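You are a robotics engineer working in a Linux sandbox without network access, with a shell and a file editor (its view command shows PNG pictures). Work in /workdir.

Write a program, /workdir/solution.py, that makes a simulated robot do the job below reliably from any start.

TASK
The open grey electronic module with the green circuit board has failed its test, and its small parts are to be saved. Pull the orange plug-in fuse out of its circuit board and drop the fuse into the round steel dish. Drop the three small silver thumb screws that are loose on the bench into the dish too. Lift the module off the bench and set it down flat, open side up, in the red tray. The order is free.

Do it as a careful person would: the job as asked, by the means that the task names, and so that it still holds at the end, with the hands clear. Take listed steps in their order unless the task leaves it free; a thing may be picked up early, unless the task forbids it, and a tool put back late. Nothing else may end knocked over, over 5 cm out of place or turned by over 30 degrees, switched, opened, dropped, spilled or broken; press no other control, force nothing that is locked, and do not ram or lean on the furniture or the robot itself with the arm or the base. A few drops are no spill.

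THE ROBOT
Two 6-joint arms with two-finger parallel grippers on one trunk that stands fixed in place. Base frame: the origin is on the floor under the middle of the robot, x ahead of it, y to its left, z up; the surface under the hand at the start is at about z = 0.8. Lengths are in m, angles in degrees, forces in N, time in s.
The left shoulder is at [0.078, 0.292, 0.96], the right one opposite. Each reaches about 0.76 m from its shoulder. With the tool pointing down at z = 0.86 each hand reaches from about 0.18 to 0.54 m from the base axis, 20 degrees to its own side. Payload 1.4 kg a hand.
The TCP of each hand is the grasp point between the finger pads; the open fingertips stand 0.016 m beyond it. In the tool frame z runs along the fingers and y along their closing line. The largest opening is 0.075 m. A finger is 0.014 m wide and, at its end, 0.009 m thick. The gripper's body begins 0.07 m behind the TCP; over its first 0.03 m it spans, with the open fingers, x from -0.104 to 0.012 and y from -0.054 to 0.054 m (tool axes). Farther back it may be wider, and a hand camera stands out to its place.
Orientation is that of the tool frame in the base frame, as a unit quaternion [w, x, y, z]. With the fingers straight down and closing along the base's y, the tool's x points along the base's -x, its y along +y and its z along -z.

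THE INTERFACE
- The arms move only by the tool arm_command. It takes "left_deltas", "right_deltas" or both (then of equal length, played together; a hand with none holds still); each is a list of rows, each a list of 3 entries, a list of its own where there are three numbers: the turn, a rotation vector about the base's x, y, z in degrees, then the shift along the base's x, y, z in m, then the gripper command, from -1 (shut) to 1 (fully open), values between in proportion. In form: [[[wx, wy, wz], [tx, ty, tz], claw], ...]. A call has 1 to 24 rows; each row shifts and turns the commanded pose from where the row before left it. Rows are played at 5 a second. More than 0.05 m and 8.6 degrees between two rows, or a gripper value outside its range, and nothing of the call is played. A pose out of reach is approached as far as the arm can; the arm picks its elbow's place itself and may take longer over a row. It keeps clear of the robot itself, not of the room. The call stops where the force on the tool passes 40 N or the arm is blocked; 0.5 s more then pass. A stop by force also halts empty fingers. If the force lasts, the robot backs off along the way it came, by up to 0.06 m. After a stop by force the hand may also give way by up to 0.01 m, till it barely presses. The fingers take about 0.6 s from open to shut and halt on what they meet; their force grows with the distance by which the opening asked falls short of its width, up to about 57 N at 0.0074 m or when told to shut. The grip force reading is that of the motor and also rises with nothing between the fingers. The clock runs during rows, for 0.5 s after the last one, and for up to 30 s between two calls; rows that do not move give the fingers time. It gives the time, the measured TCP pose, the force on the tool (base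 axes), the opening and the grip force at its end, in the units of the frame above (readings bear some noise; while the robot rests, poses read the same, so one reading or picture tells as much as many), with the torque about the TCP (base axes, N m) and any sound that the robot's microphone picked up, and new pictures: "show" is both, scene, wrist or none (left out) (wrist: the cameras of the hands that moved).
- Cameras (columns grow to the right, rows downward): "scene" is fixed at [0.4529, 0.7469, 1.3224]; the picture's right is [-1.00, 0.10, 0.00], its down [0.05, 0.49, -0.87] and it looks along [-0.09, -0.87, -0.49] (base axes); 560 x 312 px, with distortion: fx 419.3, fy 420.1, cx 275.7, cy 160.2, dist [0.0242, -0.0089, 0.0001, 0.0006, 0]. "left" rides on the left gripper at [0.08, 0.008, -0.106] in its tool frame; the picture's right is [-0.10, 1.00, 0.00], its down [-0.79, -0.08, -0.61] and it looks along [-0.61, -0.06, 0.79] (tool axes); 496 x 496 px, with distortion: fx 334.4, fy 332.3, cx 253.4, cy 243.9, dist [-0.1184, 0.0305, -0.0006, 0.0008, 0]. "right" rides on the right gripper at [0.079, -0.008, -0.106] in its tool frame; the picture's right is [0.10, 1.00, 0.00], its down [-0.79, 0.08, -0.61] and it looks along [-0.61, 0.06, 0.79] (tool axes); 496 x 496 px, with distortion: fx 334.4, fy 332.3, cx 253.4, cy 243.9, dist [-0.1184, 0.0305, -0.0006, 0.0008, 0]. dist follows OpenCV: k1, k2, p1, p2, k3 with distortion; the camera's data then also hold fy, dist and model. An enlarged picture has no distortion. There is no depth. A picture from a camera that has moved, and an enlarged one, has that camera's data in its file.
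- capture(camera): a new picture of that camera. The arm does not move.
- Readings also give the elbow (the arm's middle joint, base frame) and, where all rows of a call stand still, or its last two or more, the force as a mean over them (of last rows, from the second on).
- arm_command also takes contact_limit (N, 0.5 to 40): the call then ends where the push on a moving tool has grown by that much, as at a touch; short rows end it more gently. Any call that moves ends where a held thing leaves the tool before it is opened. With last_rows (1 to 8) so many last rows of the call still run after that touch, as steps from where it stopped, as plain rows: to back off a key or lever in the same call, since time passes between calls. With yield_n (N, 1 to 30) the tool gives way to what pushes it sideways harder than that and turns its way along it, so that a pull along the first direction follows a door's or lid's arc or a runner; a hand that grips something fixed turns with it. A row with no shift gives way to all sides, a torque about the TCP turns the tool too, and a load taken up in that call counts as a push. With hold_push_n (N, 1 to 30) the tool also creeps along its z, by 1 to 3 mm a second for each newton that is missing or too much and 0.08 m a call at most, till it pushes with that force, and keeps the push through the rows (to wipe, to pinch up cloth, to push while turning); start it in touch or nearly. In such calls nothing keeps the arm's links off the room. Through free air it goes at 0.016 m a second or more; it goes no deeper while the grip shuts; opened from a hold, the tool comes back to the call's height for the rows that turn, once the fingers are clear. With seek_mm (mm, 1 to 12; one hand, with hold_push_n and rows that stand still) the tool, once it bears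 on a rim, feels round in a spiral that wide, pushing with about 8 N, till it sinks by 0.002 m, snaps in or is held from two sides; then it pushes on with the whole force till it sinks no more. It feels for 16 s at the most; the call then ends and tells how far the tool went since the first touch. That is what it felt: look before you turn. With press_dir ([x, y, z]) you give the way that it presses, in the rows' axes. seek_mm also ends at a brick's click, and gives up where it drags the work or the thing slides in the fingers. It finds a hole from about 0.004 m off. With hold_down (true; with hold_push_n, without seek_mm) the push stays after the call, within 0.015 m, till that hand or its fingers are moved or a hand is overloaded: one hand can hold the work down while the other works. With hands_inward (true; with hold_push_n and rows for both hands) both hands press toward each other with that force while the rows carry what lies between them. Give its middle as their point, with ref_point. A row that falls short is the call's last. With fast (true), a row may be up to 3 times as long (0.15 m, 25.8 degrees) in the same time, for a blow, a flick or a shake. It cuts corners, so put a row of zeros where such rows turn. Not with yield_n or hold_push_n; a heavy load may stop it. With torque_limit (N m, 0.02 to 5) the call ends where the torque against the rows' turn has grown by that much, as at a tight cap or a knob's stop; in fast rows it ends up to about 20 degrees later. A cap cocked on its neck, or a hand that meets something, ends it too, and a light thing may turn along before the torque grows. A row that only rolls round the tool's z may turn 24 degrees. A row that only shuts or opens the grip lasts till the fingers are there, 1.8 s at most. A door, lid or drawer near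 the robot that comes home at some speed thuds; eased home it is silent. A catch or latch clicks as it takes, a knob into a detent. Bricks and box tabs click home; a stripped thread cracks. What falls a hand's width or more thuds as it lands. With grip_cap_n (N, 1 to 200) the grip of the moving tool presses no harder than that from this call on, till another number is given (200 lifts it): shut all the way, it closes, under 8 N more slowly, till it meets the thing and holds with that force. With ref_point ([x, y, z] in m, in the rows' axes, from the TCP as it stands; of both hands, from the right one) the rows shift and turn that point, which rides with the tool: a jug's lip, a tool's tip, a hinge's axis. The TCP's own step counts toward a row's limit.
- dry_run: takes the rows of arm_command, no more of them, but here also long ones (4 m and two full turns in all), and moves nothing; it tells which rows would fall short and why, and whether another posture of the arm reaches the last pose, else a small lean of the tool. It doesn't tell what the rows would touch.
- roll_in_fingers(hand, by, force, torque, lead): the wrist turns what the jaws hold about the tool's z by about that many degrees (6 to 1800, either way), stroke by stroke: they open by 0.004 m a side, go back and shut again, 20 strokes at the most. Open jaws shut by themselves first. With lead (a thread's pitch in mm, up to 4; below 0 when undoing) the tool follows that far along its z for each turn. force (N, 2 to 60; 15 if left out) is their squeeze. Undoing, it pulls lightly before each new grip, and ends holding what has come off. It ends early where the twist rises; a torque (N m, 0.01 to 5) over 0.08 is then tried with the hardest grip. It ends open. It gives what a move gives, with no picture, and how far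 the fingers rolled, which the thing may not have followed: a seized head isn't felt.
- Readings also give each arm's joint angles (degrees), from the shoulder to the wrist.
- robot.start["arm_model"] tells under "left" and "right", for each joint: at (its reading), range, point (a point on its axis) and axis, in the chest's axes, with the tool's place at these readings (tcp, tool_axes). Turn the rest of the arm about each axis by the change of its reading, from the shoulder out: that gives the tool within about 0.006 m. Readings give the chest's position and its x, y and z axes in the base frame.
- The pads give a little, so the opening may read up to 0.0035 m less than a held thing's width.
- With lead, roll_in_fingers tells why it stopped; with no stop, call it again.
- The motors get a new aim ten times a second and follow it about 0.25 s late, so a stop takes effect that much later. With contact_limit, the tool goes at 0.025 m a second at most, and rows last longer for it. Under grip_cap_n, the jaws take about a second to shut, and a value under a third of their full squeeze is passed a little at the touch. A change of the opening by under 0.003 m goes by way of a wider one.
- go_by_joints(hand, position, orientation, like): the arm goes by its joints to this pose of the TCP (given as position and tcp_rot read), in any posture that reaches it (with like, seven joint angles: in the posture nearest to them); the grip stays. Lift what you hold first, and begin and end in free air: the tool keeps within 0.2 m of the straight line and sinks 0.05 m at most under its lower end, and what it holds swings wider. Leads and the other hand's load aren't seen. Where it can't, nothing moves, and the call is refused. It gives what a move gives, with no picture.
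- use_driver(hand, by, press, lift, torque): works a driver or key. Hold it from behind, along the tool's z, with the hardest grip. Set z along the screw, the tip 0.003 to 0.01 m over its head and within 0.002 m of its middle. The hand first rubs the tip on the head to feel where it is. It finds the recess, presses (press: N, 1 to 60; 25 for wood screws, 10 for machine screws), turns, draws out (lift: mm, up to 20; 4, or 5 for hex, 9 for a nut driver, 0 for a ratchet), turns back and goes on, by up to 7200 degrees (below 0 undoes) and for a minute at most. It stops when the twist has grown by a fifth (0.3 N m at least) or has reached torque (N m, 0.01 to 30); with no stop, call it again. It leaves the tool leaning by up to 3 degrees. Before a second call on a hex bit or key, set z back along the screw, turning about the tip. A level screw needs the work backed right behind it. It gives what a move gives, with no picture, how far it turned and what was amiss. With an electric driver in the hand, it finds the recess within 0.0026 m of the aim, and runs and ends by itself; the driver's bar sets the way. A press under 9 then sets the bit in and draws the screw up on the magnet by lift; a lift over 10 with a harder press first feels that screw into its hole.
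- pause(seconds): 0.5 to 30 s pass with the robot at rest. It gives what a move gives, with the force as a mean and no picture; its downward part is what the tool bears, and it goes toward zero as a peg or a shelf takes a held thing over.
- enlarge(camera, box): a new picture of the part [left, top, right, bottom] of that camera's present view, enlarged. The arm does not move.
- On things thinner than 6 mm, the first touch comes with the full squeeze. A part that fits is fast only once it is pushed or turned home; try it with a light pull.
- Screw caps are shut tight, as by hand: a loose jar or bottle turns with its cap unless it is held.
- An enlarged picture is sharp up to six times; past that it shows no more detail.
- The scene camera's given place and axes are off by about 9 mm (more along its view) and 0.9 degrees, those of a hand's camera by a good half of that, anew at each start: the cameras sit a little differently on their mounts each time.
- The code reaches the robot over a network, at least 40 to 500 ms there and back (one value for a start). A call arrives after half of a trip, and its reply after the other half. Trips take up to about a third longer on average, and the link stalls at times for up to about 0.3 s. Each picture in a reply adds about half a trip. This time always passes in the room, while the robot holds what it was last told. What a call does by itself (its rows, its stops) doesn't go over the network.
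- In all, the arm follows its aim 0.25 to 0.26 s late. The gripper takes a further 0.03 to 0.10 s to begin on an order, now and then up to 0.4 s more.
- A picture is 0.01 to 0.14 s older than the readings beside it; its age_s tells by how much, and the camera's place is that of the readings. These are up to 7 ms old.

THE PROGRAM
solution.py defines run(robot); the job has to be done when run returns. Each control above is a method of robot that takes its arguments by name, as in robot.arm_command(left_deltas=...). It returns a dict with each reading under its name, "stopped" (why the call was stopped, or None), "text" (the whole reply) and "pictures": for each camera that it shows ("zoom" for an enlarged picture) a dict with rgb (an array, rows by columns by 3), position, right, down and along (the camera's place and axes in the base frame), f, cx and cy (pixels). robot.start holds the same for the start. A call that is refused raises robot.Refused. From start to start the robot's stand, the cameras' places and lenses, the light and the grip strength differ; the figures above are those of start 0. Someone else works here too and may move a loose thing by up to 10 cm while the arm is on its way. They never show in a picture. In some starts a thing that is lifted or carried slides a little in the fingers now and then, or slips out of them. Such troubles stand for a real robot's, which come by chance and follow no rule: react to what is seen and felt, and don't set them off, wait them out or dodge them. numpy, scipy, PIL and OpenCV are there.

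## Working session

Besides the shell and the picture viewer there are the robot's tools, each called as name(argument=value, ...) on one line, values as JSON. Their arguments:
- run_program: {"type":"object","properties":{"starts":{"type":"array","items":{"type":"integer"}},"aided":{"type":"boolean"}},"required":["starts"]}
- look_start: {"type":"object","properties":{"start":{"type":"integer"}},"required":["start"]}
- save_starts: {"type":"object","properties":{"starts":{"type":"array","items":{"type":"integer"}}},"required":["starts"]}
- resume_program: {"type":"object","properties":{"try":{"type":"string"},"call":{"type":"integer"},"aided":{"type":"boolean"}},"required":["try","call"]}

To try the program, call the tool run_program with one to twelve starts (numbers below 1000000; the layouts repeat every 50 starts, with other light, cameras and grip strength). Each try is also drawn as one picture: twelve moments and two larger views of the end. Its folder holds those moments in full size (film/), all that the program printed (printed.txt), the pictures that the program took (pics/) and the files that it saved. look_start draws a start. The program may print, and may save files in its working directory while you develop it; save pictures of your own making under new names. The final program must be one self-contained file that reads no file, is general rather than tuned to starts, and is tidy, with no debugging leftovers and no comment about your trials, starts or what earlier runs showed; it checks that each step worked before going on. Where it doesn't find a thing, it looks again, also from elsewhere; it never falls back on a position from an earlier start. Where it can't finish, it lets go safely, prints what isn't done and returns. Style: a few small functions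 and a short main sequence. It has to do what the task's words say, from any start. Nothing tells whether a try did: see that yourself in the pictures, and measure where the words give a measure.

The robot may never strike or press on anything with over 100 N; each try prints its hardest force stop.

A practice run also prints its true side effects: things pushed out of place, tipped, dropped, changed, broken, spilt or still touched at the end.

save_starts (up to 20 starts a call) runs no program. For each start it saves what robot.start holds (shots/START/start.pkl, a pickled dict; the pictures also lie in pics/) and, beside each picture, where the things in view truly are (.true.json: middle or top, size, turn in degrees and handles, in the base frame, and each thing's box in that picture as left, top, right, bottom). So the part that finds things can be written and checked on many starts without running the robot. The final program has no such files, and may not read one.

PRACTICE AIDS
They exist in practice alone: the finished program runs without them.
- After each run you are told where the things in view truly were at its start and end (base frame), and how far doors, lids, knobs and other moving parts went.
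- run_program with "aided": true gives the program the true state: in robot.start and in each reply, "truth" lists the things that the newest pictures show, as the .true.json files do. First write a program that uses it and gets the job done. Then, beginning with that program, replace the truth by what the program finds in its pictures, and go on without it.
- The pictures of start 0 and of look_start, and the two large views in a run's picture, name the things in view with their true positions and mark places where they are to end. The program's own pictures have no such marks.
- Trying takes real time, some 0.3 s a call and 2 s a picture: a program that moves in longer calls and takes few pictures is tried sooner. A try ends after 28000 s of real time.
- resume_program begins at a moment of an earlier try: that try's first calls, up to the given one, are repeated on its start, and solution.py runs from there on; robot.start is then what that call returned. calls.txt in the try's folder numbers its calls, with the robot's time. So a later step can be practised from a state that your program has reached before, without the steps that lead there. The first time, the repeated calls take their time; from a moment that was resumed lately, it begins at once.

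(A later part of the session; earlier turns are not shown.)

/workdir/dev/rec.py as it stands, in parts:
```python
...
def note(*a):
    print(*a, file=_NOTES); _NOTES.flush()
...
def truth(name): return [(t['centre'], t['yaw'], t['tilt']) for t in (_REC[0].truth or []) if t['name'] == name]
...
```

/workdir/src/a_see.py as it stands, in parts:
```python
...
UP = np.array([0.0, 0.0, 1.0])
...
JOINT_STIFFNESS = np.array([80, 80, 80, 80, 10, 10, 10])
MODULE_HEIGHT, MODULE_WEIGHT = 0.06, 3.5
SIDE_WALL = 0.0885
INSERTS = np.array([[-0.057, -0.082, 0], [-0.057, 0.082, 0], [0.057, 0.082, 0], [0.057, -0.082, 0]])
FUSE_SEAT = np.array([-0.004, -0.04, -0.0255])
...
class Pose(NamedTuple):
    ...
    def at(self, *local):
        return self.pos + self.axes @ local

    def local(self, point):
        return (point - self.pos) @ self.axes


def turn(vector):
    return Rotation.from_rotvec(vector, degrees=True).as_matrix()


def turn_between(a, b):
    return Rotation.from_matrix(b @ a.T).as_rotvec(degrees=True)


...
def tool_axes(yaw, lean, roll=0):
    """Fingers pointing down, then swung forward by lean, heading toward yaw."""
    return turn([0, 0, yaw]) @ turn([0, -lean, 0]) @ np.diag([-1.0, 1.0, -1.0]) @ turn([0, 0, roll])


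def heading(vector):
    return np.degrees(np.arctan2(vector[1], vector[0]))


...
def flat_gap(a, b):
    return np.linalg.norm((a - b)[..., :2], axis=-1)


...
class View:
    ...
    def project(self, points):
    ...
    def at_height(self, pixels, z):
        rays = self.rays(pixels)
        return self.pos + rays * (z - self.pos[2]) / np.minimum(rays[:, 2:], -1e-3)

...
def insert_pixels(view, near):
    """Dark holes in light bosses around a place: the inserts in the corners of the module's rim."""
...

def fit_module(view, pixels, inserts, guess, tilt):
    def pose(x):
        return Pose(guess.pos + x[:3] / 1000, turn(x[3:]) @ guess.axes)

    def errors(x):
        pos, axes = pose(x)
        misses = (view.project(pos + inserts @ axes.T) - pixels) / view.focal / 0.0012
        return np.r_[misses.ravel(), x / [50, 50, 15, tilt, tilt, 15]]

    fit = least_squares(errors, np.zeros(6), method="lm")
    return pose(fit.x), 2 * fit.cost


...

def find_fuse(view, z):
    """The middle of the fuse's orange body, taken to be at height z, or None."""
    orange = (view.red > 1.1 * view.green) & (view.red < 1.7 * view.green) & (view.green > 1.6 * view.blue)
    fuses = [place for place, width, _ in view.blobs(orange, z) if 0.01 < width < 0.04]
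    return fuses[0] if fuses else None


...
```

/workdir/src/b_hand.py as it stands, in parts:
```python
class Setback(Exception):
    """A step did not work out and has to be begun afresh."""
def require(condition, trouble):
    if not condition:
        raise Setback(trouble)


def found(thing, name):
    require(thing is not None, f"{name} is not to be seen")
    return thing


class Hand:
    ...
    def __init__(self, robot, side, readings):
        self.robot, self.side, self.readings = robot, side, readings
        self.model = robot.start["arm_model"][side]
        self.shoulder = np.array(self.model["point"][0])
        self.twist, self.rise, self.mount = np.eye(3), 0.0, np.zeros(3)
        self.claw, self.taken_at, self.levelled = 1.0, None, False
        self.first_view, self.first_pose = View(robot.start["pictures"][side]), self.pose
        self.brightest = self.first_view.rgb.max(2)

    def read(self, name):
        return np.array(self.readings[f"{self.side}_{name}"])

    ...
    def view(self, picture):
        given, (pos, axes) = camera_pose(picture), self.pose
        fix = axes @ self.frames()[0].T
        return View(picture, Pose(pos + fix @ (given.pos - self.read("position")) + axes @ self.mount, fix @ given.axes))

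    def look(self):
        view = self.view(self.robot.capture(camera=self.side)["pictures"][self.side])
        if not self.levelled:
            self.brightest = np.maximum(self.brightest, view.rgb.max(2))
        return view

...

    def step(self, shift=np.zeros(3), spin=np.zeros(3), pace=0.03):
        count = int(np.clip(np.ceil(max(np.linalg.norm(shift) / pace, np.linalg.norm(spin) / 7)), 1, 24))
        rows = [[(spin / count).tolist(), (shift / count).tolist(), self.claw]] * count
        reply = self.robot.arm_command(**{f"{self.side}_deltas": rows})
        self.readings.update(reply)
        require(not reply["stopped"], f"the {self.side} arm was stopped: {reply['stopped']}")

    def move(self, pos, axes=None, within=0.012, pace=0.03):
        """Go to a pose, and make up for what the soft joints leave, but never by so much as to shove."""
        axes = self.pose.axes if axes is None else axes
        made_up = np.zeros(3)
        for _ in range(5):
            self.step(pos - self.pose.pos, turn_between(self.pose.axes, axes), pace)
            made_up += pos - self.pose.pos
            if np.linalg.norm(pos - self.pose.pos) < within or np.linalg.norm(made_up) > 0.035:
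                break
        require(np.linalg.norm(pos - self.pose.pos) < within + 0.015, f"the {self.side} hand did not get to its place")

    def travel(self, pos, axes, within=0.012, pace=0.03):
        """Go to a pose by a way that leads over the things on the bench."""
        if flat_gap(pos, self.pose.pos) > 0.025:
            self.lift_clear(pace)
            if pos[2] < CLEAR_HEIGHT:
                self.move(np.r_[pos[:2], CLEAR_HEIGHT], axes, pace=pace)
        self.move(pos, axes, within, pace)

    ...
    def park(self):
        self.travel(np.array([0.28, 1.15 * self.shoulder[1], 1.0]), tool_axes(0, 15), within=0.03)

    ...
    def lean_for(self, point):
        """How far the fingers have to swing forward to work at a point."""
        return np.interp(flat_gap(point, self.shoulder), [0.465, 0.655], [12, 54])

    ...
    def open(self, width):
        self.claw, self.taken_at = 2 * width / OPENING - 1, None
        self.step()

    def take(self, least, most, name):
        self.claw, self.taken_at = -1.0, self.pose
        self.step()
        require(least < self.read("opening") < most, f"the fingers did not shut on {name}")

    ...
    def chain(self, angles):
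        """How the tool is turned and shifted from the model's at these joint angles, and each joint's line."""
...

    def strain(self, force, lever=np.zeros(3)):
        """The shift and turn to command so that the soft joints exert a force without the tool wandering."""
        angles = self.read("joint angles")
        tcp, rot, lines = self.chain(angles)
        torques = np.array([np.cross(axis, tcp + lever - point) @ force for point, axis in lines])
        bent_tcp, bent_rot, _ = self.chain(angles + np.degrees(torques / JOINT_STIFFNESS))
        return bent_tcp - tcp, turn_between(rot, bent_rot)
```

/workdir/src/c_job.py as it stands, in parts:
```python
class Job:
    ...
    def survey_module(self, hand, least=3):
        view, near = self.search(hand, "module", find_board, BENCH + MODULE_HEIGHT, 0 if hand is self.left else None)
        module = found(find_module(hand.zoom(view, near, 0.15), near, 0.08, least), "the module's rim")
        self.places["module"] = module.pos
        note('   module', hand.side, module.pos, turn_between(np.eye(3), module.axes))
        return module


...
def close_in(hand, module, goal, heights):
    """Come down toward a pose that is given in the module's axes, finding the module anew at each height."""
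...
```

```bash
cd /workdir && cat src/c_job.py; cat dev/rec.py; cat mk.sh; cat tmp/n.sh; cat tmp/cat.py; cat tmp/data.py; ls runs
```

```text
class Job:
    """The two hands, and where things were last seen."""

    def __init__(self, robot):
        readings = dict(robot.start)
        self.left, self.right = self.hands = Hand(robot, "left", readings), Hand(robot, "right", readings)
        self.places = {}
        self.screws_dropped = 0

    def search(self, hand, name, finder, height, yaw=None):
        """Look where a thing was last seen and then all over the work area, until it is seen from a good place."""
        known = [self.places[name]] if name in self.places else []
        for aim in known + [np.r_[spot, height] for spot in SEARCH_SPOTS[name]]:
            for _ in range(3):
                view = hand.survey(aim, yaw)
                place = finder(view)
                note('   search', hand.side, name, aim, place)
                if place is None:
                    break
                self.places[name] = np.r_[place[:2], height]
                if flat_gap(place, aim) < 0.04:
                    return view, self.places[name]
                aim = self.places[name]
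        raise Setback(f"the {name} is not to be seen")

    def survey_dish(self, hand):
        return self.search(hand, "dish", find_dish, DISH_RIM)

    def survey_module(self, hand, least=3):
        view, near = self.search(hand, "module", find_board, BENCH + MODULE_HEIGHT, 0 if hand is self.left else None)
        module = found(find_module(hand.zoom(view, near, 0.15), near, 0.08, least), "the module's rim")
        self.places["module"] = module.pos
        note('   module', hand.side, module.pos, turn_between(np.eye(3), module.axes))
        return module


SEARCH_SPOTS = {
    "module": [(0.44, 0.17), (0.44, 0.03), (0.36, 0.26), (0.58, 0.15), (0.36, -0.05)],
    "dish": [(0.43, -0.04), (0.4, 0.08), (0.42, -0.16), (0.56, -0.04), (0.32, -0.04)],
    "tray": [(0.68, 0.07), (0.62, 0.2), (0.66, -0.06), (0.55, 0.07)],
}


def get_bearings(job):
    """Set each hand's readings right by its own fingertips and by the module."""
    for hand, other in (job.hands[::-1], job.hands):
        if not hand.levelled:
            other.park()
            job.survey_dish(hand)
            job.survey_module(hand)
            require(hand.find_mount(), f"the {hand.side} fingertips are not to be seen")
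            hand.level(job.survey_module(hand, least=4))


def close_in(hand, module, goal, heights):
    """Come down toward a pose that is given in the module's axes, finding the module anew at each height."""
    for height in heights:
        hand.travel(module.at(*goal.pos) + UP * height, module.axes @ goal.axes, within=0.004)
        view = hand.look()
        module = found(find_module(view, module.pos, 0.025, tilt=1.0), "the module")
        note('   track', hand.side, module.pos, turn_between(np.eye(3), module.axes))
    return module, view


def hold_module_down(hand, module):
    """Lay the shut fingers across the rim beside the fuse and press lightly."""
    axes = tool_axes(60, 42, 90)
    goal = Pose(np.array([-0.025, 0.011 - SIDE_WALL, 0]) - 0.016 * axes[:, 2], axes)
    hand.open(0)
    module, _ = close_in(hand, module, goal, (0.06, 0.02))
    hand.move(module.at(*goal.pos), within=0.004, pace=0.008)
    hand.step(-UP * 0.012, pace=0.006)
    hand.step(*hand.strain(-UP * 5), pace=0.01)
    note('   hold', (module.local(hand.pose.pos) - goal.pos) * 1000, truth('electronic module'))
    require(abs(module.local(hand.pose.pos) - goal.pos).max() < 0.012, "the holding hand missed the module's rim")
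    return module


def pull_fuse(hand, module):
    axes = tool_axes(0, hand.lean_for(module.pos))
    reach = np.array([0, 0, 0.0075]) - axes @ [-0.004, 0, 0.004]
    hand.open(0.036)
    module, view = close_in(hand, module, Pose(FUSE_SEAT + reach, axes), (0.055, 0.028))
    fuse = found(find_fuse(view, module.at(*FUSE_SEAT)[2]), "the fuse")
    note('   fuse', (module.local(fuse) - FUSE_SEAT) * 1000)
    require(flat_gap(fuse, module.at(*FUSE_SEAT)) < 0.008, "the fuse is not in its holder")
    hand.move(module.at(*FUSE_SEAT + reach), within=0.002, pace=0.01)
    hand.take(0.017, 0.025, "the fuse")
    start, axes = hand.pose
    for _ in range(8):
        hand.step(*hand.strain(UP * 2), pace=0.005)
        if hand.pose.pos[2] > start[2] + 0.012:
            break
    require(hand.pose.pos[2] > start[2] + 0.012, "the fuse does not come out")
    hand.move(start + UP * 0.04, axes, pace=0.015)


def drop_in_dish(job, hand):
    """Carry what the hand holds to the dish, make sure that it is still there, and let go just over its floor."""
    for _ in range(4):
        aim = job.places["dish"]
        axes = tool_axes(hand.bearing(aim), max(hand.lean_for(aim), 18))
        hand.travel(aim + UP * 0.08 - unit((aim - hand.shoulder) * [1, 1, 0]) * 0.03, axes, pace=0.02)
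        dish = find_dish(hand.look())
        note('   dish', aim, dish, find_dish.score[:2])
        if dish is not None and flat_gap(dish, aim) < 0.03:
            hand.travel(dish + UP * 0.005, axes, within=0.006, pace=0.02)
            require(hand.holds(), "the part slipped out on the way")
            job.places["dish"] = dish
            hand.open(0.036)
            hand.lift_clear()
            return
        job.survey_dish(hand)
    raise Setback("the dish does not stay in its place")


def save_fuse(job):
    left, right = job.hands
    module = job.survey_module(left)
    held = hold_module_down(right, job.survey_module(right))
    pull_fuse(left, module)
    after = found(find_module(right.look(), held.pos, 0.025, tilt=1.0), "the module")
    note('   after', (after.pos - held.pos) * 1000, truth('electronic module'), truth('plug-in fuse'))
    require(after.pos[2] < held.pos[2] + 0.015, "the module came up with the fuse")
    right.step(*right.strain(UP * 5))
    right.park()
    drop_in_dish(job, left)
    view, dish = job.survey_dish(left)
    require(flat_gap(found(find_fuse(view, BENCH + 0.01), "the fuse"), dish) < DISH_RADIUS, "the fuse missed the dish")


def grip_module(hand, module, lean):
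    """Take the module by its left wall, a little on the near side of the middle, and lift it."""
    goal = Pose(np.array([-0.018, SIDE_WALL, -0.013]), tool_axes(0, lean))
    hand.open(0.032)
    module, _ = close_in(hand, module, goal, (0.07, 0.04))
    hand.move(module.at(*goal.pos), within=0.003, pace=0.01)
    hand.take(0.0015, 0.008, "the module's wall")
    start, axes = hand.pose
    hand.step(*hand.strain(UP * MODULE_WEIGHT, module.pos - start), pace=0.008)
    note('   borne', truth('electronic module'))
    hand.move(start + UP * 0.07, axes, within=0.006, pace=0.012)
    note('   lifted', truth('electronic module'))
    return Pose(module.pos + hand.pose.pos - start, module.axes)


def steer_module(hand, module, goal, within):
    """Move the hand so that the module in it goes from the pose it was seen in to a goal."""
    pos, axes = hand.pose
    fix = goal.axes @ module.axes.T
    hand.move(goal.pos + fix @ (pos - module.pos), fix @ axes, within, pace=0.012)
    note('   steered', truth('electronic module'))


def watch_tray(job, near):
    """The tray, and the module expected at a place over it, as the right hand sees them."""
    view = job.right.look()
    tray = found(find_tray(view), "the tray")
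    module = found(find_module(job.right.zoom(view, near, 0.15), near, 0.06, least=3), "the module")
    note('   watch tray', tray.pos, turn_between(np.eye(3), tray.axes)[2].round(1), find_tray.size, 'module', tray.local(module.pos), turn_between(tray.axes, module.axes), truth('electronic module'), truth('reject tray'))
    return tray, module


def stow_module(job):
    left, right = job.hands
    view, _ = job.search(right, "tray", lambda view: getattr(find_tray(view), "pos", None), TRAY_RIM)
    tray = find_tray(view)
    module = grip_module(left, job.survey_module(left), left.lean_for(tray.at(-0.018, SIDE_WALL, 0)))
    for height in (0.065, 0.065, 0.045, 0.012):
        goal = Pose(tray.at(0, 0, MODULE_HEIGHT + height), tray.axes)
        steer_module(left, module, goal, 0.005)
        tray, module = watch_tray(job, goal.pos)
    shift, spin = left.strain(-UP * MODULE_WEIGHT, module.pos - left.pose.pos)
    left.step(UP * (TRAY_FLOOR + MODULE_HEIGHT - module.pos[2]), pace=0.005)
    left.step(shift, spin, pace=0.008)
    note('   down', truth('electronic module'))
    left.open(0.025)
    note('   open', truth('electronic module'))
    left.move(left.pose.pos + [-0.01, 0, 0.06], pace=0.015)
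    left.park()
    watch_tray(job, tray.at(0, 0, MODULE_HEIGHT))


def look_at_screw(hand, near, within):
    view = hand.look()
    screws = [screw for screw in find_screws(view) if flat_gap(screw, near) < within]
    require(screws, "the screw is no longer in its place")
    near = min(screws, key=lambda screw: flat_gap(screw, near))
    return found(measure_screw(hand.zoom(view, near, 0.035), near), "the screw")


def pick_screw(hand, screw):
    axes = tool_axes(hand.bearing(screw), hand.lean_for(screw))
    reach = -axes @ [-0.003, 0, 0.004]
    hand.open(0.032)
    for height, within in ((0.09, 0.04), (0.035, 0.015)):
        hand.travel(screw + reach + UP * height, axes, within=0.003 if height < 0.05 else 0.012)
        screw, shank = look_at_screw(hand, screw, within)
    hand.move(screw + reach, within=0.002, pace=0.01)
    note('   off', hand.pose.local(screw) * 1000); hand.look()
    hand.take(0.002, 0.03, "the screw")
    hand.look()


def save_screws(job):
    hand = job.right
    for _ in range(6):
        dish = job.survey_dish(hand)[1]
        loose = []
        for shift in ([0.03, -0.13, -0.02], [-0.03, -0.13, -0.02]):
            loose = loose or [screw for screw in find_screws(hand.survey(dish + shift)) if DISH_RADIUS < flat_gap(screw, dish) < 0.3]
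        note('   loose', loose)
        if not loose:
            break
        pick_screw(hand, min(loose, key=lambda screw: flat_gap(screw, hand.shoulder)))
        drop_in_dish(job, hand)
        job.screws_dropped += 1
    require(job.screws_dropped >= 3, "a screw is not to be seen")


def let_go(hand):
    """Put back what the hand still holds, and clear the bench."""
    if hand.holds():
        hand.travel(*hand.taken_at, pace=0.012)
    if hand.taken_at is not None:
        hand.open(0.032)
    hand.park()


def attempt(step, job, tries=4):
    for _ in range(tries):
        try:
            step(job)
            return True
        except Setback as trouble:
            print(f"{step.__name__}: {trouble}"[:160]); note('SETBACK', trouble)
            for hand in job.hands:
                let_go(hand)
    return False


def run(robot):
    job = Job(robot)
    for step in (get_bearings, save_fuse, stow_module, save_screws):
        note('==', step.__name__)
        if not attempt(step, job, 1):
            print("not done:", step.__name__)
    for hand in job.hands:
        hand.park()

# ---- dev only ----
import pickle as _pickle, traceback as _tb
np.set_printoptions(precision=4, suppress=True, linewidth=220)
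_NOTES = open('notes.txt', 'w'); _LOG = []
def note(*a):
    print(*a, file=_NOTES); _NOTES.flush()
def _r(v, n=1): return np.round(np.array(v, float), n).tolist()
class _Rec:
    def __init__(s, robot): s._r = robot; s.start = robot.start; s.Refused = robot.Refused; _LOG.append(('start', {}, robot.start)); s.truth = robot.start.get('truth'); s.n = 0
    def __getattr__(s, name):
        f = getattr(s._r, name)
        def call(**kw):
            r = f(**kw); _LOG.append((name, kw, r)); s.n += 1
            if r.get('truth'): s.truth = r['truth']
            line = f"  #{s.n} {name}"
            for h in ('left', 'right'):
                if h + '_deltas' in kw and name == 'arm_command':
                    R = Rotation.from_quat(r[h + '_tcp_rot'], scalar_first=True).as_matrix()
                    line = f"  #{s.n} t={r['t']:.0f} {h[0].upper()} d={_r(np.sum([x[1] for x in kw[h+'_deltas']],0)*1000,0)} p={_r(np.array(r[h+'_position'])*1000)} rv={_r(turn_between(tool_axes(0,0),R))} F={r[h+'_wrist_force']} M={r[h+'_moment']} op={r[h+'_opening']*1000:.1f} gf={r[h+'_gripper_force']:.0f}"
            if name in ('capture', 'enlarge'): line += ' ' + kw['camera']
            r_ = r
            known = ('taken', 'stops so far', 'stopped', 'text', 't', 'truth', 'pictures', 'chest position', 'chest axes')
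            extra = {k: v for k, v in r.items() if k not in known and not k.startswith(('left_', 'right_')) and 'joints allow' not in k}
            if r.get('stopped'): extra['stopped'] = r['stopped']
            note(line, str(extra)[:260] if extra else '')
            return r
        return call
_run = run
_REC = []
def truth(name): return [(t['centre'], t['yaw'], t['tilt']) for t in (_REC[0].truth or []) if t['name'] == name]
def run(robot):
    _REC.append(_Rec(robot))
    try: _run(_REC[0])
    except Exception as e: note(_tb.format_exc()[-700:]); print("CRASH", repr(e)[:200])
    finally: _pickle.dump(_LOG, open('log.pkl', 'wb'))
#!/bin/sh
cd /workdir && cat src/a_see.py src/b_hand.py src/c_job.py dev/rec.py > solution.py && python -c "import ast;ast.parse(open('solution.py').read())"
#!/bin/sh
# notes without the force columns
sed -E 's/ M=\[[^]]*\]//; s/np\.float64//g; s/array//g' /workdir/runs/$1/notes.txt | grep -v -E 'capture|enlarge' | cut -c1-${2:-170}
import sys,cv2,numpy as np
out=sys.argv[1]; cols=int(sys.argv[2]); S=int(sys.argv[3])
ims=[]
for f in sys.argv[4:]:
    im=cv2.imread(f); k=S/max(im.shape[:2]); im=cv2.resize(im,None,fx=k,fy=k,interpolation=cv2.INTER_AREA if k<1 else cv2.INTER_CUBIC)
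    cv2.putText(im,f.split('/')[-1][:-4],(5,16),0,0.5,(0,255,255),1)
    ims.append(im)
H=max(i.shape[0] for i in ims); W=max(i.shape[1] for i in ims)
ims=[cv2.copyMakeBorder(i,0,H-i.shape[0],0,W-i.shape[1],0) for i in ims]
while len(ims)%cols: ims.append(ims[0]*0)
cv2.imwrite(out,np.vstack([np.hstack(ims[i:i+cols]) for i in range(0,len(ims),cols)]))
import pickle, glob, numpy as np, cv2, sys
np.set_printoptions(precision=4, suppress=True, linewidth=200)
def pics(run):
    out=[]
    for name,kw,r in pickle.load(open(run+'/log.pkl','rb')):
        for cam,p in (r.get('pictures') or {}).items(): out.append((cam,p,r))
    return out
def start(run): return pickle.load(open(run+'/log.pkl','rb'))[0][2]
def truth(r,name): return [np.array(t['centre']) for t in r.get('truth',[]) if t['name']==name]
def mont(ims,cols,out,S=None):
    if S: ims=[cv2.resize(i,(S,int(S*i.shape[0]/i.shape[1])),interpolation=cv2.INTER_AREA if i.shape[1]>S else cv2.INTER_NEAREST) for i in ims]
    ims=[np.clip(i,0,255).astype(np.uint8) for i in ims]
    ims=[cv2.cvtColor(i,cv2.COLOR_GRAY2RGB) if i.ndim==2 else i for i in ims]
    H=max(i.shape[0] for i in ims); W=max(i.shape[1] for i in ims)
    ims=[cv2.copyMakeBorder(i,0,H-i.shape[0]+1,0,W-i.shape[1]+1,0) for i in ims]
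    while len(ims)%cols: ims.append(ims[0]*0)
    cv2.imwrite(out,np.vstack([np.hstack(ims[i:i+cols]) for i in range(0,len(ims),cols)])[...,::-1])
003_start0
004_start0
004_start10
004_start5
005_start6
006_start3
007_start3
008_start3
009_start0
009_start1
009_start2
009_start3
009_start4
009_start5
009_start7
009_start8
010_start0
010_start3
```

```bash
cd /workdir && sh tmp/n.sh 010_start3 200 | tail -45; ls runs/010_start3/pics | tr '\n' ' '; ls runs/010_start3
```

```text
    pull_fuse(left, module)
    ~~~~~~~~~^^^^^^^^^^^^^^
  File "solution.py", line 530, in pull_fuse
    module, view = close_in(hand, module, Pose(FUSE_SEAT + reach, axes), (0.055, 0.028))
                   ~~~~~~~~^^^^^^^^^^^^^^^^^^^^^^^^^^^^^^^^^^^^^^^^^^^^^^^^^^^^^^^^^^^^^
  File "solution.py", line 507, in close_in
    module = found(find_module(view, module.pos, 0.025, tilt=1.0), "the module")
  File "solution.py", line 299, in found
    require(thing is not None, f"{name} is not to be seen")
    ~~~~~~~^^^^^^^^^^^^^^^^^^^^^^^^^^^^^^^^^^^^^^^^^^^^^^^^
  File "solution.py", line 295, in require
    raise Setback(trouble)
<run_path>.Setback: the module is not to be seen

During handling of the above exception, another exception occurred:

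Traceback (most recent call last):
  File "solution.py", line 730, in run
    try: _run(_REC[0])
         ~~~~^^^^^^^^^
  File "solution.py", line 693, in run
    if not attempt(step, job, 1):
           ~~~~~~~^^^^^^^^^^^^^^
  File "solution.py", line 685, in attempt
    let_go(hand)
    ~~~~~~^^^^^^
  File "solution.py", line 674, in let_go
    hand.park()
    ~~~~~~~~~^^
  File "solution.py", line 398, in park
    self.travel(np.([0.28, 1.15 * self.shoulder[1], 1.0]), tool_axes(0, 15), within=0.03)
    ~~~~~~~~~~~^^^^^^^^^^^^^^^^^^^^^^^^^^^^^^^^^^^^^^^^^^^^^^^^^^^^^^^^^^^^^^^^^^^^^^^^^^^^^^^
  File "solution.py", line 388, in travel
    self.lift_clear(pace)
    ~~~~~~~~~~~~~~~^^^^^^
  File "solution.py", line 395, in lift_clear
    self.move(np.r_[self.pose.pos[:2], CLEAR_HEIGHT], pace=pace)
    ~~~~~~~~~^^^^^^^^^^^^^^^^^^^^^^^^^^^^^^^^^^^^^^^^^^^^^^^^^^^
  File "solution.py", line 383, in move
    require(np.linalg.norm(pos - self.pose.pos) < within + 0.015, f"the {self.side} hand did not get to its place")
    ~~~~~~~^^^^^^^^^^^^^^^^^^^^^^^^^^^^^^^^^^^^^^^^^^^^^^^^^^^^^^^^^^^^^^^^^^^^^^^^^^^^^^^^^^^^^^^^^^^^^^^^^^^^^^^^
  File "solution.py", line 295, in require
    raise Setback(trouble)
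<run_path>.Setback: the right hand did not get to its place

000_left.json 000_left.png 000_right.json 000_right.png 000_scene.json 000_scene.png 005_right.json 005_right.png 007_right.json 007_right.png 009_right.json 009_right.png 012_right.json 012_right.png 013_zoom.json 013_zoom.png 015_right.json 015_right.png 016_zoom.json 016_zoom.png 020_left.json 020_left.png 023_left.json 023_left.png 024_zoom.json 024_zoom.png 026_left.json 026_left.png 027_zoom.json 027_zoom.png 029_left.json 029_left.png 030_zoom.json 030_zoom.png 033_right.json 033_right.png 034_zoom.json 034_zoom.png 041_right.json 041_right.png 044_right.json 044_right.png 057_left.json 057_left.png 067_left.json 067_left.png calls.txt
film
film.png
log.pkl
notes.txt
pics
printed.txt
solution.py
```

View /workdir/start0/pics/000_scene.png

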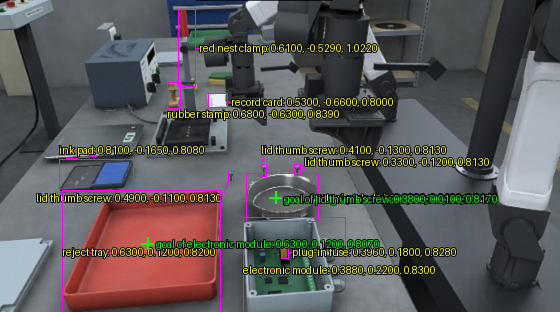

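```bash
cd /workdir && sh tmp/n.sh 010_start3 190 | sed -n '/== save_fuse/,/SETBACK/p'; P=runs/010_start3/pics; python tmp/cat.py tmp/a.png 3 496 $P/033_right.png $P/034_zoom.png $P/041_right.png $P/044_right.png $P/057_left.png $P/067_left.png
```

```text
== save_fuse
  #24 t=25 L d=[1.0, 3.0, -2.0] p=[411.2, 157.8, 1042.5] rv=[-0.9, -20.5, 0.6] F=[1.6, -1.5, 1.7] op=75.2 gf=0 
   search left module [0.5072 0.165  0.8557] [0.4989 0.1827 0.825 ]
   module left [0.5063 0.1708 0.8602] [-0.0809  0.0099  0.6386]
  #27 t=30 R d=[95.0, 394.0, 59.0] p=[375.0, 42.4, 1061.9] rv=[11.9, -28.0, 45.1] F=[1.3, 0.6, 0.3] op=74.9 gf=0 
   search right module [0.5063 0.1708 0.8602] [0.5073 0.1756 0.825 ]
   module right [0.5109 0.1703 0.8595] [-0.0821 -0.0289 -0.5232]
  #30 t=31 R d=[0.0, 0.0, 0.0] p=[369.3, 47.4, 1060.4] rv=[12.5, -27.4, 46.2] F=[-1.1, 0.8, 1.0] op=0.0 gf=44 
  #31 t=34 R d=[110.0, 36.0, -134.0] p=[486.5, 82.8, 934.0] rv=[40.4, -11.3, -28.8] F=[-4.8, -2.7, 1.3] op=0.0 gf=43 
  #32 t=35 R d=[-7.0, 1.0, -8.0] p=[477.8, 82.7, 914.1] rv=[40.9, -9.8, -29.0] F=[8.6, 5.9, -0.7] op=0.0 gf=43 
  #33 t=36 R d=[2.0, 1.0, 12.0] p=[477.9, 82.0, 917.6] rv=[41.1, -10.1, -29.2] F=[7.8, 4.5, -0.9] op=0.0 gf=43 
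  #34 t=37 R d=[2.0, 2.0, 9.0] p=[481.1, 83.7, 928.0] rv=[41.9, -11.0, -28.8] F=[0.5, -0.5, -2.3] op=0.0 gf=44 
   track right [0.5082 0.1713 0.8571] [-1.4782  1.0096 -1.2338]
  #36 t=38 R d=[-5.0, 2.0, -42.0] p=[479.4, 87.3, 908.1] rv=[41.6, -12.0, -28.8] F=[-3.7, -2.7, 0.1] op=0.0 gf=43 
  #37 t=39 R d=[-3.0, -2.0, -22.0] p=[476.3, 85.0, 884.3] rv=[39.9, -10.5, -29.4] F=[0.5, -0.2, 2.7] op=0.0 gf=43 
   track right [0.5127 0.1753 0.851 ] [-0.0774  0.0543 -0.4439]
  #39 t=41 R d=[5.0, 4.0, -27.0] p=[483.6, 91.5, 865.9] rv=[41.3, -11.0, -29.1] F=[-5.3, -3.4, 3.2] op=0.0 gf=43 
  #40 t=42 R d=[-2.0, -3.0, -8.0] p=[482.8, 92.3, 865.3] rv=[41.3, -10.9, -29.1] F=[-2.5, -2.8, 5.8] op=0.0 gf=43 
  #41 t=43 R d=[-1.0, -4.0, -8.0] p=[484.3, 90.2, 865.0] rv=[41.3, -10.7, -29.3] F=[-4.9, -3.2, 6.2] op=0.0 gf=44 
  #42 t=44 R d=[-3.0, -1.0, -7.0] p=[483.1, 91.8, 864.8] rv=[41.0, -10.7, -29.3] F=[-6.4, -4.9, 6.5] op=0.0 gf=44 
  #43 t=45 R d=[-1.0, -3.0, -7.0] p=[483.1, 91.7, 864.7] rv=[40.9, -10.5, -29.4] F=[-1.1, -2.3, 9.0] op=0.0 gf=43 
  #44 t=46 R d=[0.0, 0.0, -12.0] p=[488.5, 96.2, 863.8] rv=[42.4, -11.8, -28.9] F=[-3.8, -4.0, 10.7] op=0.0 gf=43 
  #45 t=47 R d=[-15.0, -16.0, -38.0] p=[493.7, 100.2, 862.5] rv=[43.1, -12.1, -28.6] F=[-3.2, -3.9, 14.7] op=0.0 gf=43 
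   hold [11.9182 11.5536  4.7721] [([0.496, 0.179, 0.83], -88.0, 0)]
  #46 t=48 L d=[0.0, 0.0, 0.0] p=[415.0, 158.0, 1043.0] rv=[-1.4, -21.3, 1.3] F=[2.6, -0.6, 1.3] op=36.2 gf=0 
  #47 t=50 L d=[83.0, -27.0, -132.0] p=[493.5, 132.7, 912.2] rv=[-1.4, -12.1, 0.6] F=[-5.5, 1.9, -1.8] op=36.2 gf=0 
  #48 t=51 L d=[4.0, -2.0, -16.0] p=[499.4, 130.7, 898.1] rv=[-1.6, -12.6, 0.8] F=[-8.3, 2.6, -0.9] op=36.2 gf=0 
   track left [0.5121 0.1789 0.8607] [  0.0042   0.0001 -66.5496]
  #50 t=52 L d=[0.0, 0.0, 13.0] p=[497.6, 131.8, 903.9] rv=[-1.4, -12.2, 0.8] F=[-0.6, -0.1, -0.7] op=36.2 gf=0 
  #51 t=55 L d=[-26.0, 39.0, 7.0] p=[472.7, 168.9, 909.0] rv=[-8.5, -8.6, -65.6] F=[-3.7, 0.0, -1.8] op=36.2 gf=0 
  #52 t=56 L d=[-1.0, 2.0, -39.0] p=[472.0, 171.0, 877.1] rv=[-8.4, -11.9, -65.6] F=[6.5, -2.0, 4.3] op=36.2 gf=0 
  #53 t=57 L d=[-0.0, 0.0, -7.0] p=[472.2, 170.7, 876.7] rv=[-8.3, -11.9, -65.6] F=[-4.2, 0.6, 3.2] op=36.4 gf=1 
  #54 t=58 L d=[-0.0, 0.0, -7.0] p=[472.3, 170.7, 876.6] rv=[-8.3, -12.1, -65.5] F=[5.6, -0.7, 8.6] op=36.4 gf=1 
  #55 t=58 L d=[-0.0, 0.0, -7.0] p=[472.3, 170.8, 876.2] rv=[-8.3, -12.1, -65.6] F=[2.2, -1.3, 9.4] op=36.4 gf=0 
  #56 t=59 L d=[-0.0, 0.0, -7.0] p=[471.8, 170.4, 875.6] rv=[-8.0, -12.4, -65.7] F=[2.9, -1.0, 13.6] op=36.4 gf=0 
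SETBACK the module is not to be seen
```

View /workdir/tmp/a.png

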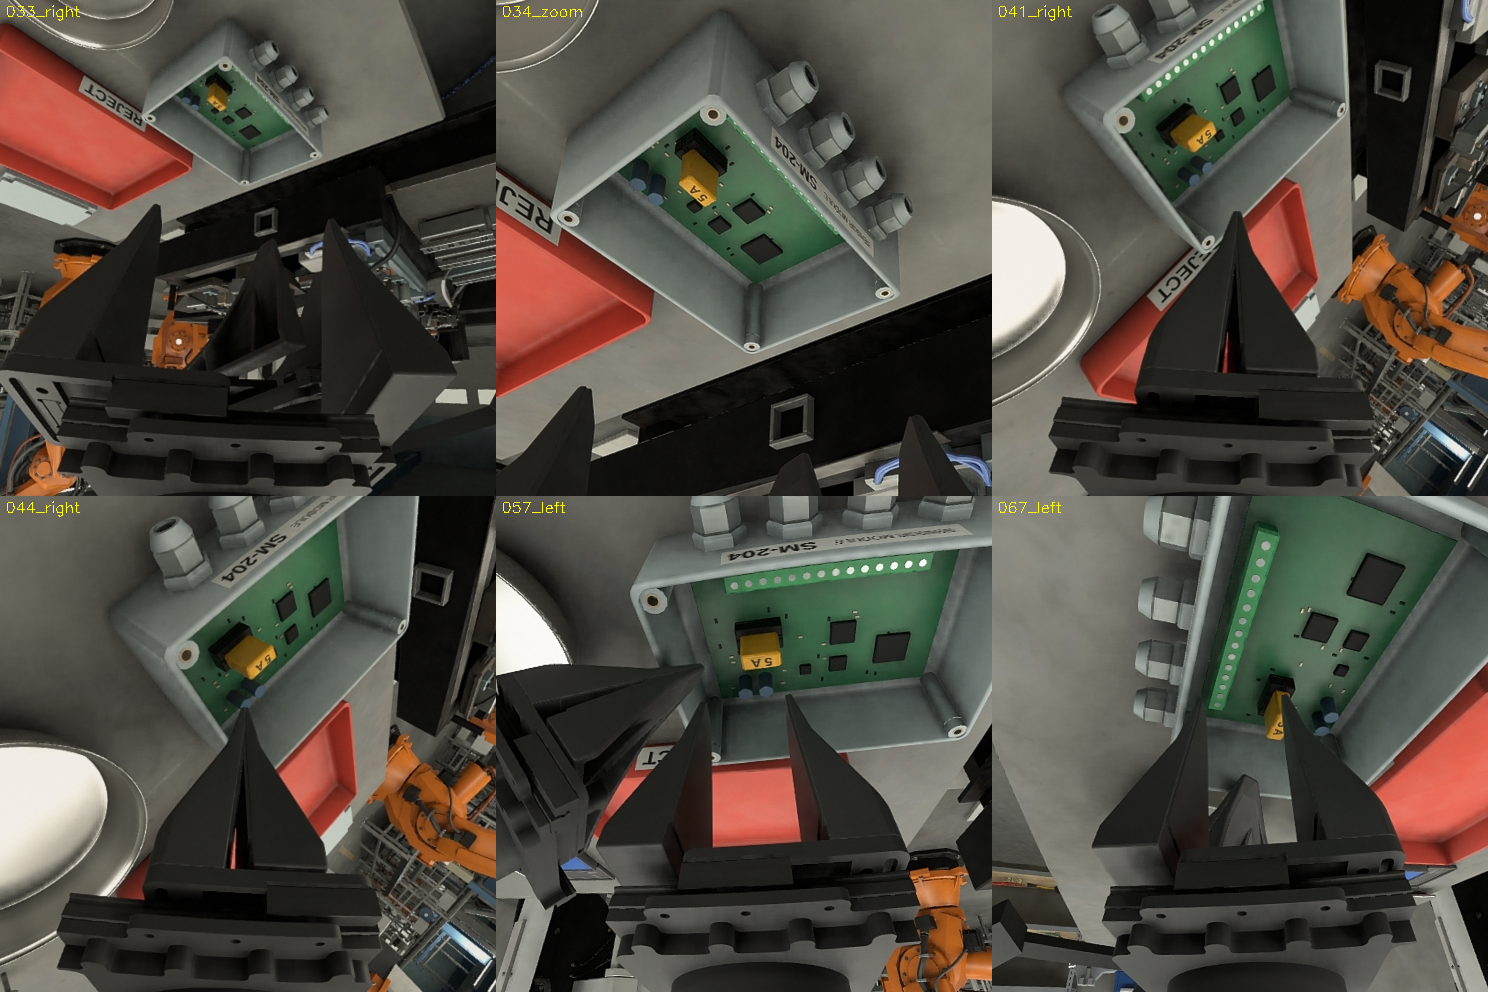

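```bash
cd /workdir && sh tmp/n.sh 010_start0 170 | sed -n '/== save_fuse/,/SETBACK/p'; P=runs/010_start0/pics; ls $P | grep png | tail -6; python tmp/cat.py tmp/a.png 3 496 $(ls $P/*.png | tail -3)
```

```text
== save_fuse
  #24 t=26 L d=[-4.0, -5.0, -7.0] p=[334.8, 216.6, 1025.3] rv=[0.7, -11.2, 0.1] F=[-1.3, 1.1, -0.8] op=74.9 gf=0 
   search left module [0.3959 0.2226 0.849 ] [0.3958 0.2316 0.825 ]
   module left [0.4054 0.2211 0.8606] [-0.2055  0.3264 -0.7606]
  #27 t=30 R d=[26.0, 433.0, 67.0] p=[308.3, 83.3, 1071.2] rv=[15.7, -30.1, 54.6] F=[-5.7, -8.9, -6.8] op=75.2 gf=0 
   search right module [0.4054 0.2211 0.8606] [0.394  0.2477 0.825 ]
   module right [0.4045 0.2314 0.8602] [-0.1358  0.2374 -0.8752]
  #30 t=32 R d=[0.0, 0.0, 0.0] p=[308.0, 83.9, 1070.5] rv=[16.0, -29.9, 55.1] F=[-1.5, -3.8, -2.4] op=0.2 gf=39 
  #31 t=36 R d=[65.0, 61.0, -135.0] p=[372.4, 148.7, 938.8] rv=[39.8, -14.0, -29.3] F=[-2.6, -4.1, 1.2] op=0.2 gf=39 
  #32 t=37 R d=[0.0, -4.0, -3.0] p=[372.7, 143.7, 930.8] rv=[37.5, -10.4, -29.8] F=[-2.9, -3.7, -0.3] op=0.2 gf=38 
  #33 t=37 R d=[0.0, 1.0, 5.0] p=[372.9, 145.3, 936.6] rv=[37.8, -10.0, -29.2] F=[-6.1, -6.4, -2.4] op=0.2 gf=39 
   track right [0.4042 0.232  0.8718] [-0.0749 -0.1261 -1.4106]
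  #35 t=39 R d=[-1.0, 1.0, -30.0] p=[372.9, 147.7, 913.4] rv=[38.4, -10.4, -29.0] F=[0.7, 0.4, 2.7] op=0.2 gf=39 
  #36 t=39 R d=[-1.0, -2.0, -6.0] p=[370.1, 146.1, 904.6] rv=[38.3, -10.4, -29.3] F=[5.2, 3.5, 1.4] op=0.2 gf=38 
   track right [0.3938 0.2231 0.8837] [ 0.1441 -0.1085 -4.3442]
  #38 t=41 R d=[-13.0, -7.0, -6.0] p=[359.2, 137.4, 887.4] rv=[37.1, -10.0, -29.8] F=[5.5, 4.7, -0.5] op=0.2 gf=38 
  #39 t=42 R d=[-2.0, 1.0, 11.0] p=[356.1, 138.3, 897.2] rv=[38.1, -10.4, -29.4] F=[4.6, 4.3, -1.3] op=0.2 gf=39 
  #40 t=43 R d=[0.0, 0.0, -12.0] p=[356.7, 138.5, 893.7] rv=[38.7, -10.6, -29.3] F=[2.9, 2.6, 1.2] op=0.2 gf=38 
  #41 t=45 R d=[-12.0, -20.0, -35.0] p=[351.7, 131.7, 882.5] rv=[36.5, -10.2, -29.7] F=[-1.2, -2.1, 5.0] op=0.2 gf=38 
   hold [ -4.6708  -7.5646 -15.9978] [([0.388, 0.22, 0.83], -90.0, 0)]
SETBACK the holding hand missed the module's rim
029_left.png
030_zoom.png
033_right.png
034_zoom.png
040_right.png
043_right.png
```

View /workdir/tmp/a.png

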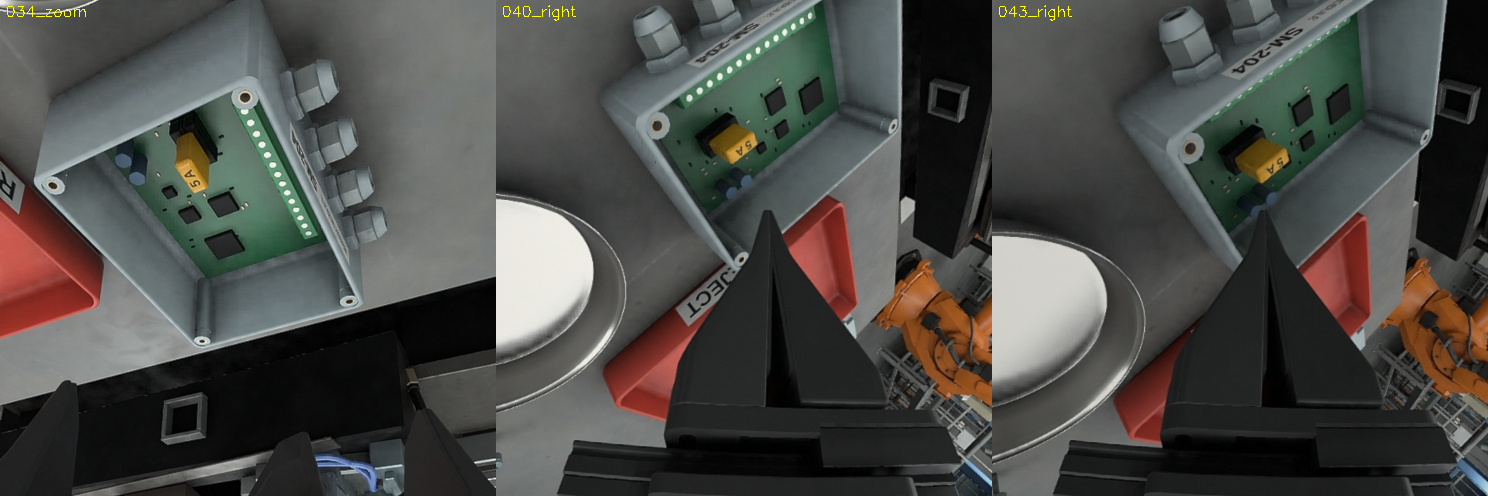

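```bash
cd /workdir && python - <<'EOF'
import re
a=open('src/a_see.py').read()
old=a[a.index('def fit_module'):a.index('def find_fuse')]
new='''def fit_module(view, pixels, guess, reach, leeway):
    """Fit the rim to the spots within reach of a guess's inserts: (inserts used, misfit, pose).

    The leeway is how far the guess may be off, in mm along and in degrees about x, y and z."""
    gaps = np.linalg.norm(view.at_height(pixels, guess.pos[2])[:, None] - guess.pos - INSERTS @ guess.axes.T, axis=2)
    used = gaps.min(0) < reach

    def pose(x):
        return Pose(guess.pos + x[:3] / 1000, turn(x[3:]) @ guess.axes)

    def errors(x):
        pos, axes = pose(x)
        misses = (view.project(pos + INSERTS[used] @ axes.T) - pixels[gaps.argmin(0)[used]]) / view.focal / 0.0015
        return np.r_[misses.ravel(), x / leeway]

    fit = least_squares(errors, np.zeros(6), method="lm")
    return used.sum(), 2 * fit.cost, pose(fit.x)


def find_module(view, near, within, least=3, tilt=5.0):
    """The pose of the middle of the module's rim, from at least so many inserts, or None."""
    pixels = insert_pixels(view, near)
    points = view.at_height(pixels, near[2]) if len(pixels) else []
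    fits = []
    for (a, b), (i, j) in itertools.product(itertools.permutations(points, 2), ((0, 1), (1, 2), (0, 2), (1, 3))):
        seen, model = b - a, INSERTS[j] - INSERTS[i]
        axes = turn([0, 0, heading(seen) - heading(model)])
        guess = Pose((a + b) / 2 - axes @ (INSERTS[i] + INSERTS[j]) / 2, axes @ turn([0, 0, 180 * (axes[0, 0] < 0)]))
        if abs(np.linalg.norm(seen) / np.linalg.norm(model) - 1) < 0.2 and flat_gap(guess.pos, near) < within:
            count, misfit, pose = fit_module(view, pixels, guess, 0.02 + 0.002 * tilt, [50, 50, 15, tilt, tilt, 15])
            if count >= least and misfit < 20:
                fits.append((-count, misfit, pose))
    return min(fits, key=lambda fit: fit[:2])[2] if fits else None


def track_module(view, module):
    """The module's pose in a new picture if it is about where it was, else None."""
    pixels = insert_pixels(view, module.pos)
    if len(pixels) < 2:
        return None
    count, misfit, pose = fit_module(view, pixels, module, 0.025, [10, 10, 3, 1.5, 1.5, 1.5])
    note('   track', count, round(misfit, 1), pose.pos, turn_between(np.eye(3), pose.axes).round(1))
    return pose if count >= 2 and misfit < 30 else None


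'''
a=a.replace(old,new)
open('src/a_see.py','w').write(a)

b=open('src/b_hand.py').read()
old=b[b.index('    def step('):b.index('    def travel(')]
new='''    def step(self, shift=np.zeros(3), spin=np.zeros(3), pace=0.03):
        """Shift and turn the commanded pose, and let the arm settle."""
        count = int(np.clip(np.ceil(max(np.linalg.norm(shift) / pace, np.linalg.norm(spin) / 7)), 1, 22))
        rows = [[(spin / count).tolist(), (shift / count).tolist(), self.claw]] * count + [[[0] * 3, [0] * 3, self.claw]] * 2
        reply = self.robot.arm_command(**{f"{self.side}_deltas": rows})
        self.readings.update(reply)
        require(not reply["stopped"], f"the {self.side} arm was stopped: {reply['stopped']}")

    def move(self, pos, axes=None, within=0.012, pace=0.03):
        """Go to a pose, and make up for what the soft joints leave, but never by so much as to shove."""
        axes = self.pose.axes if axes is None else axes
        self.step(pos - self.pose.pos, turn_between(self.pose.axes, axes), pace)
        made_up = np.zeros(3)
        for _ in range(5):
            miss = pos - self.pose.pos
            if np.linalg.norm(miss) < within or np.linalg.norm(made_up + miss) > 0.045:
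                break
            self.step(miss, turn_between(self.pose.axes, axes), pace)
            made_up += miss
        if np.linalg.norm(pos - self.pose.pos) > within + 0.012:
            self.step(-made_up, pace=pace)
            raise Setback(f"the {self.side} hand did not get to its place")

'''
b=b.replace(old,new)
old=b[b.index('    def strain('):]
new='''    def exert(self, force, lever=np.zeros(3)):
        """Strain the soft joints so that they exert a further force, without the tool wandering."""
        angles = self.read("joint angles")
        tcp, rot, lines = self.chain(angles)
        torques = np.array([np.cross(axis, tcp + lever - point) @ force for point, axis in lines])
        bent_tcp, bent_rot, _ = self.chain(angles + np.degrees(torques / JOINT_STIFFNESS))
        strain = np.array([bent_tcp - tcp, turn_between(rot, bent_rot)])
        self.strain += strain
        self.step(*strain, pace=0.008)

    def relax(self):
        strain, self.strain = self.strain, np.zeros((2, 3))
        if strain.any():
            self.step(*-strain, pace=0.008)
'''
b=b.replace(old,new)
b=b.replace("self.claw, self.taken_at, self.levelled = 1.0, None, False","self.claw, self.taken_at, self.strain, self.levelled = 1.0, None, np.zeros((2, 3)), False")
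open('src/b_hand.py','w').write(b)

c=open('src/c_job.py').read()
old=c[c.index('def close_in'):c.index('def drop_in_dish')]
new='''def close_in(hand, module, goal, height):
    """Go to a height over a pose that is given in the module's axes, and find the module anew from there."""
    hand.travel(module.at(*goal.pos) + UP * height, module.axes @ goal.axes, within=0.004 + height / 10)
    return found(track_module(hand.look(), module), "the module")


def hold_module_down(hand, module):
    """Lay the shut fingers across the rim beside the fuse and press lightly."""
    axes = tool_axes(60, 42, 90)
    goal = Pose(np.array([-0.028, 0.012 - SIDE_WALL, 0]) - 0.016 * axes[:, 2], axes)
    module = close_in(hand, module, goal, 0.07)
    hand.open(0)
    module = close_in(hand, module, goal, 0.025)
    hand.move(module.at(*goal.pos) + UP * 0.003, within=0.004, pace=0.008)
    hand.exert(-UP * 6)
    sunk = module.local(hand.pose.pos) - goal.pos
    note('   hold', sunk * 1000, truth('electronic module'))
    require(abs(sunk).max() < 0.014, "the holding hand missed the module's rim")
    return module


def pull_fuse(hand, module):
    axes = tool_axes(0, hand.lean_for(module.pos))
    goal = Pose(FUSE_SEAT + UP * 0.0075 - axes @ [-0.004, 0, 0.004], axes)
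    hand.open(0.036)
    for height in (0.06, 0.028):
        module = close_in(hand, module, goal, height)
    fuse = found(find_fuse(hand.look(), module.at(*FUSE_SEAT)[2]), "the fuse")
    note('   fuse', (module.local(fuse) - FUSE_SEAT) * 1000)
    require(flat_gap(fuse, module.at(*FUSE_SEAT)) < 0.008, "the fuse is not in its holder")
    hand.move(module.at(*goal.pos), within=0.002, pace=0.01)
    hand.take(0.017, 0.025, "the fuse")
    start, axes = hand.pose
    for _ in range(8):
        hand.exert(UP * 2)
        if hand.pose.pos[2] > start[2] + 0.012:
            break
    require(hand.pose.pos[2] > start[2] + 0.012, "the fuse does not come out")
    require(found(track_module(hand.look(), module), "the module").pos[2] < module.pos[2] + 0.006, "the module came up with the fuse")
    hand.strain[:] = 0
    hand.move(start + UP * 0.05, axes, pace=0.015)


'''
c=c.replace(old,new)
old=c[c.index('    held = hold_module_down'):c.index('    right.park()\n    drop_in')]
new='''    hold_module_down(right, job.survey_module(right))
    pull_fuse(left, module)
    note('   after', truth('electronic module'), truth('plug-in fuse'))
    right.relax()
'''
c=c.replace(old,new)
c=c.replace("    module, _ = close_in(hand, module, goal, (0.07, 0.04))\n","    for height in (0.07, 0.04):\n        module = close_in(hand, module, goal, height)\n")
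c=c.replace("    hand.step(*hand.strain(UP * MODULE_WEIGHT, module.pos - start), pace=0.008)\n","    hand.exert(UP * MODULE_WEIGHT, module.pos - start)\n")
c=c.replace("    shift, spin = left.strain(-UP * MODULE_WEIGHT, module.pos - left.pose.pos)\n","")
c=c.replace("    left.step(shift, spin, pace=0.008)\n","    left.relax()\n")
c=c.replace('''        hand.travel(*hand.taken_at, pace=0.012)
''','''        hand.travel(*hand.taken_at, pace=0.012)
    hand.relax()
''')
open('src/c_job.py','w').write(c)
EOF
./mk.sh
```

```text
(no output)
```

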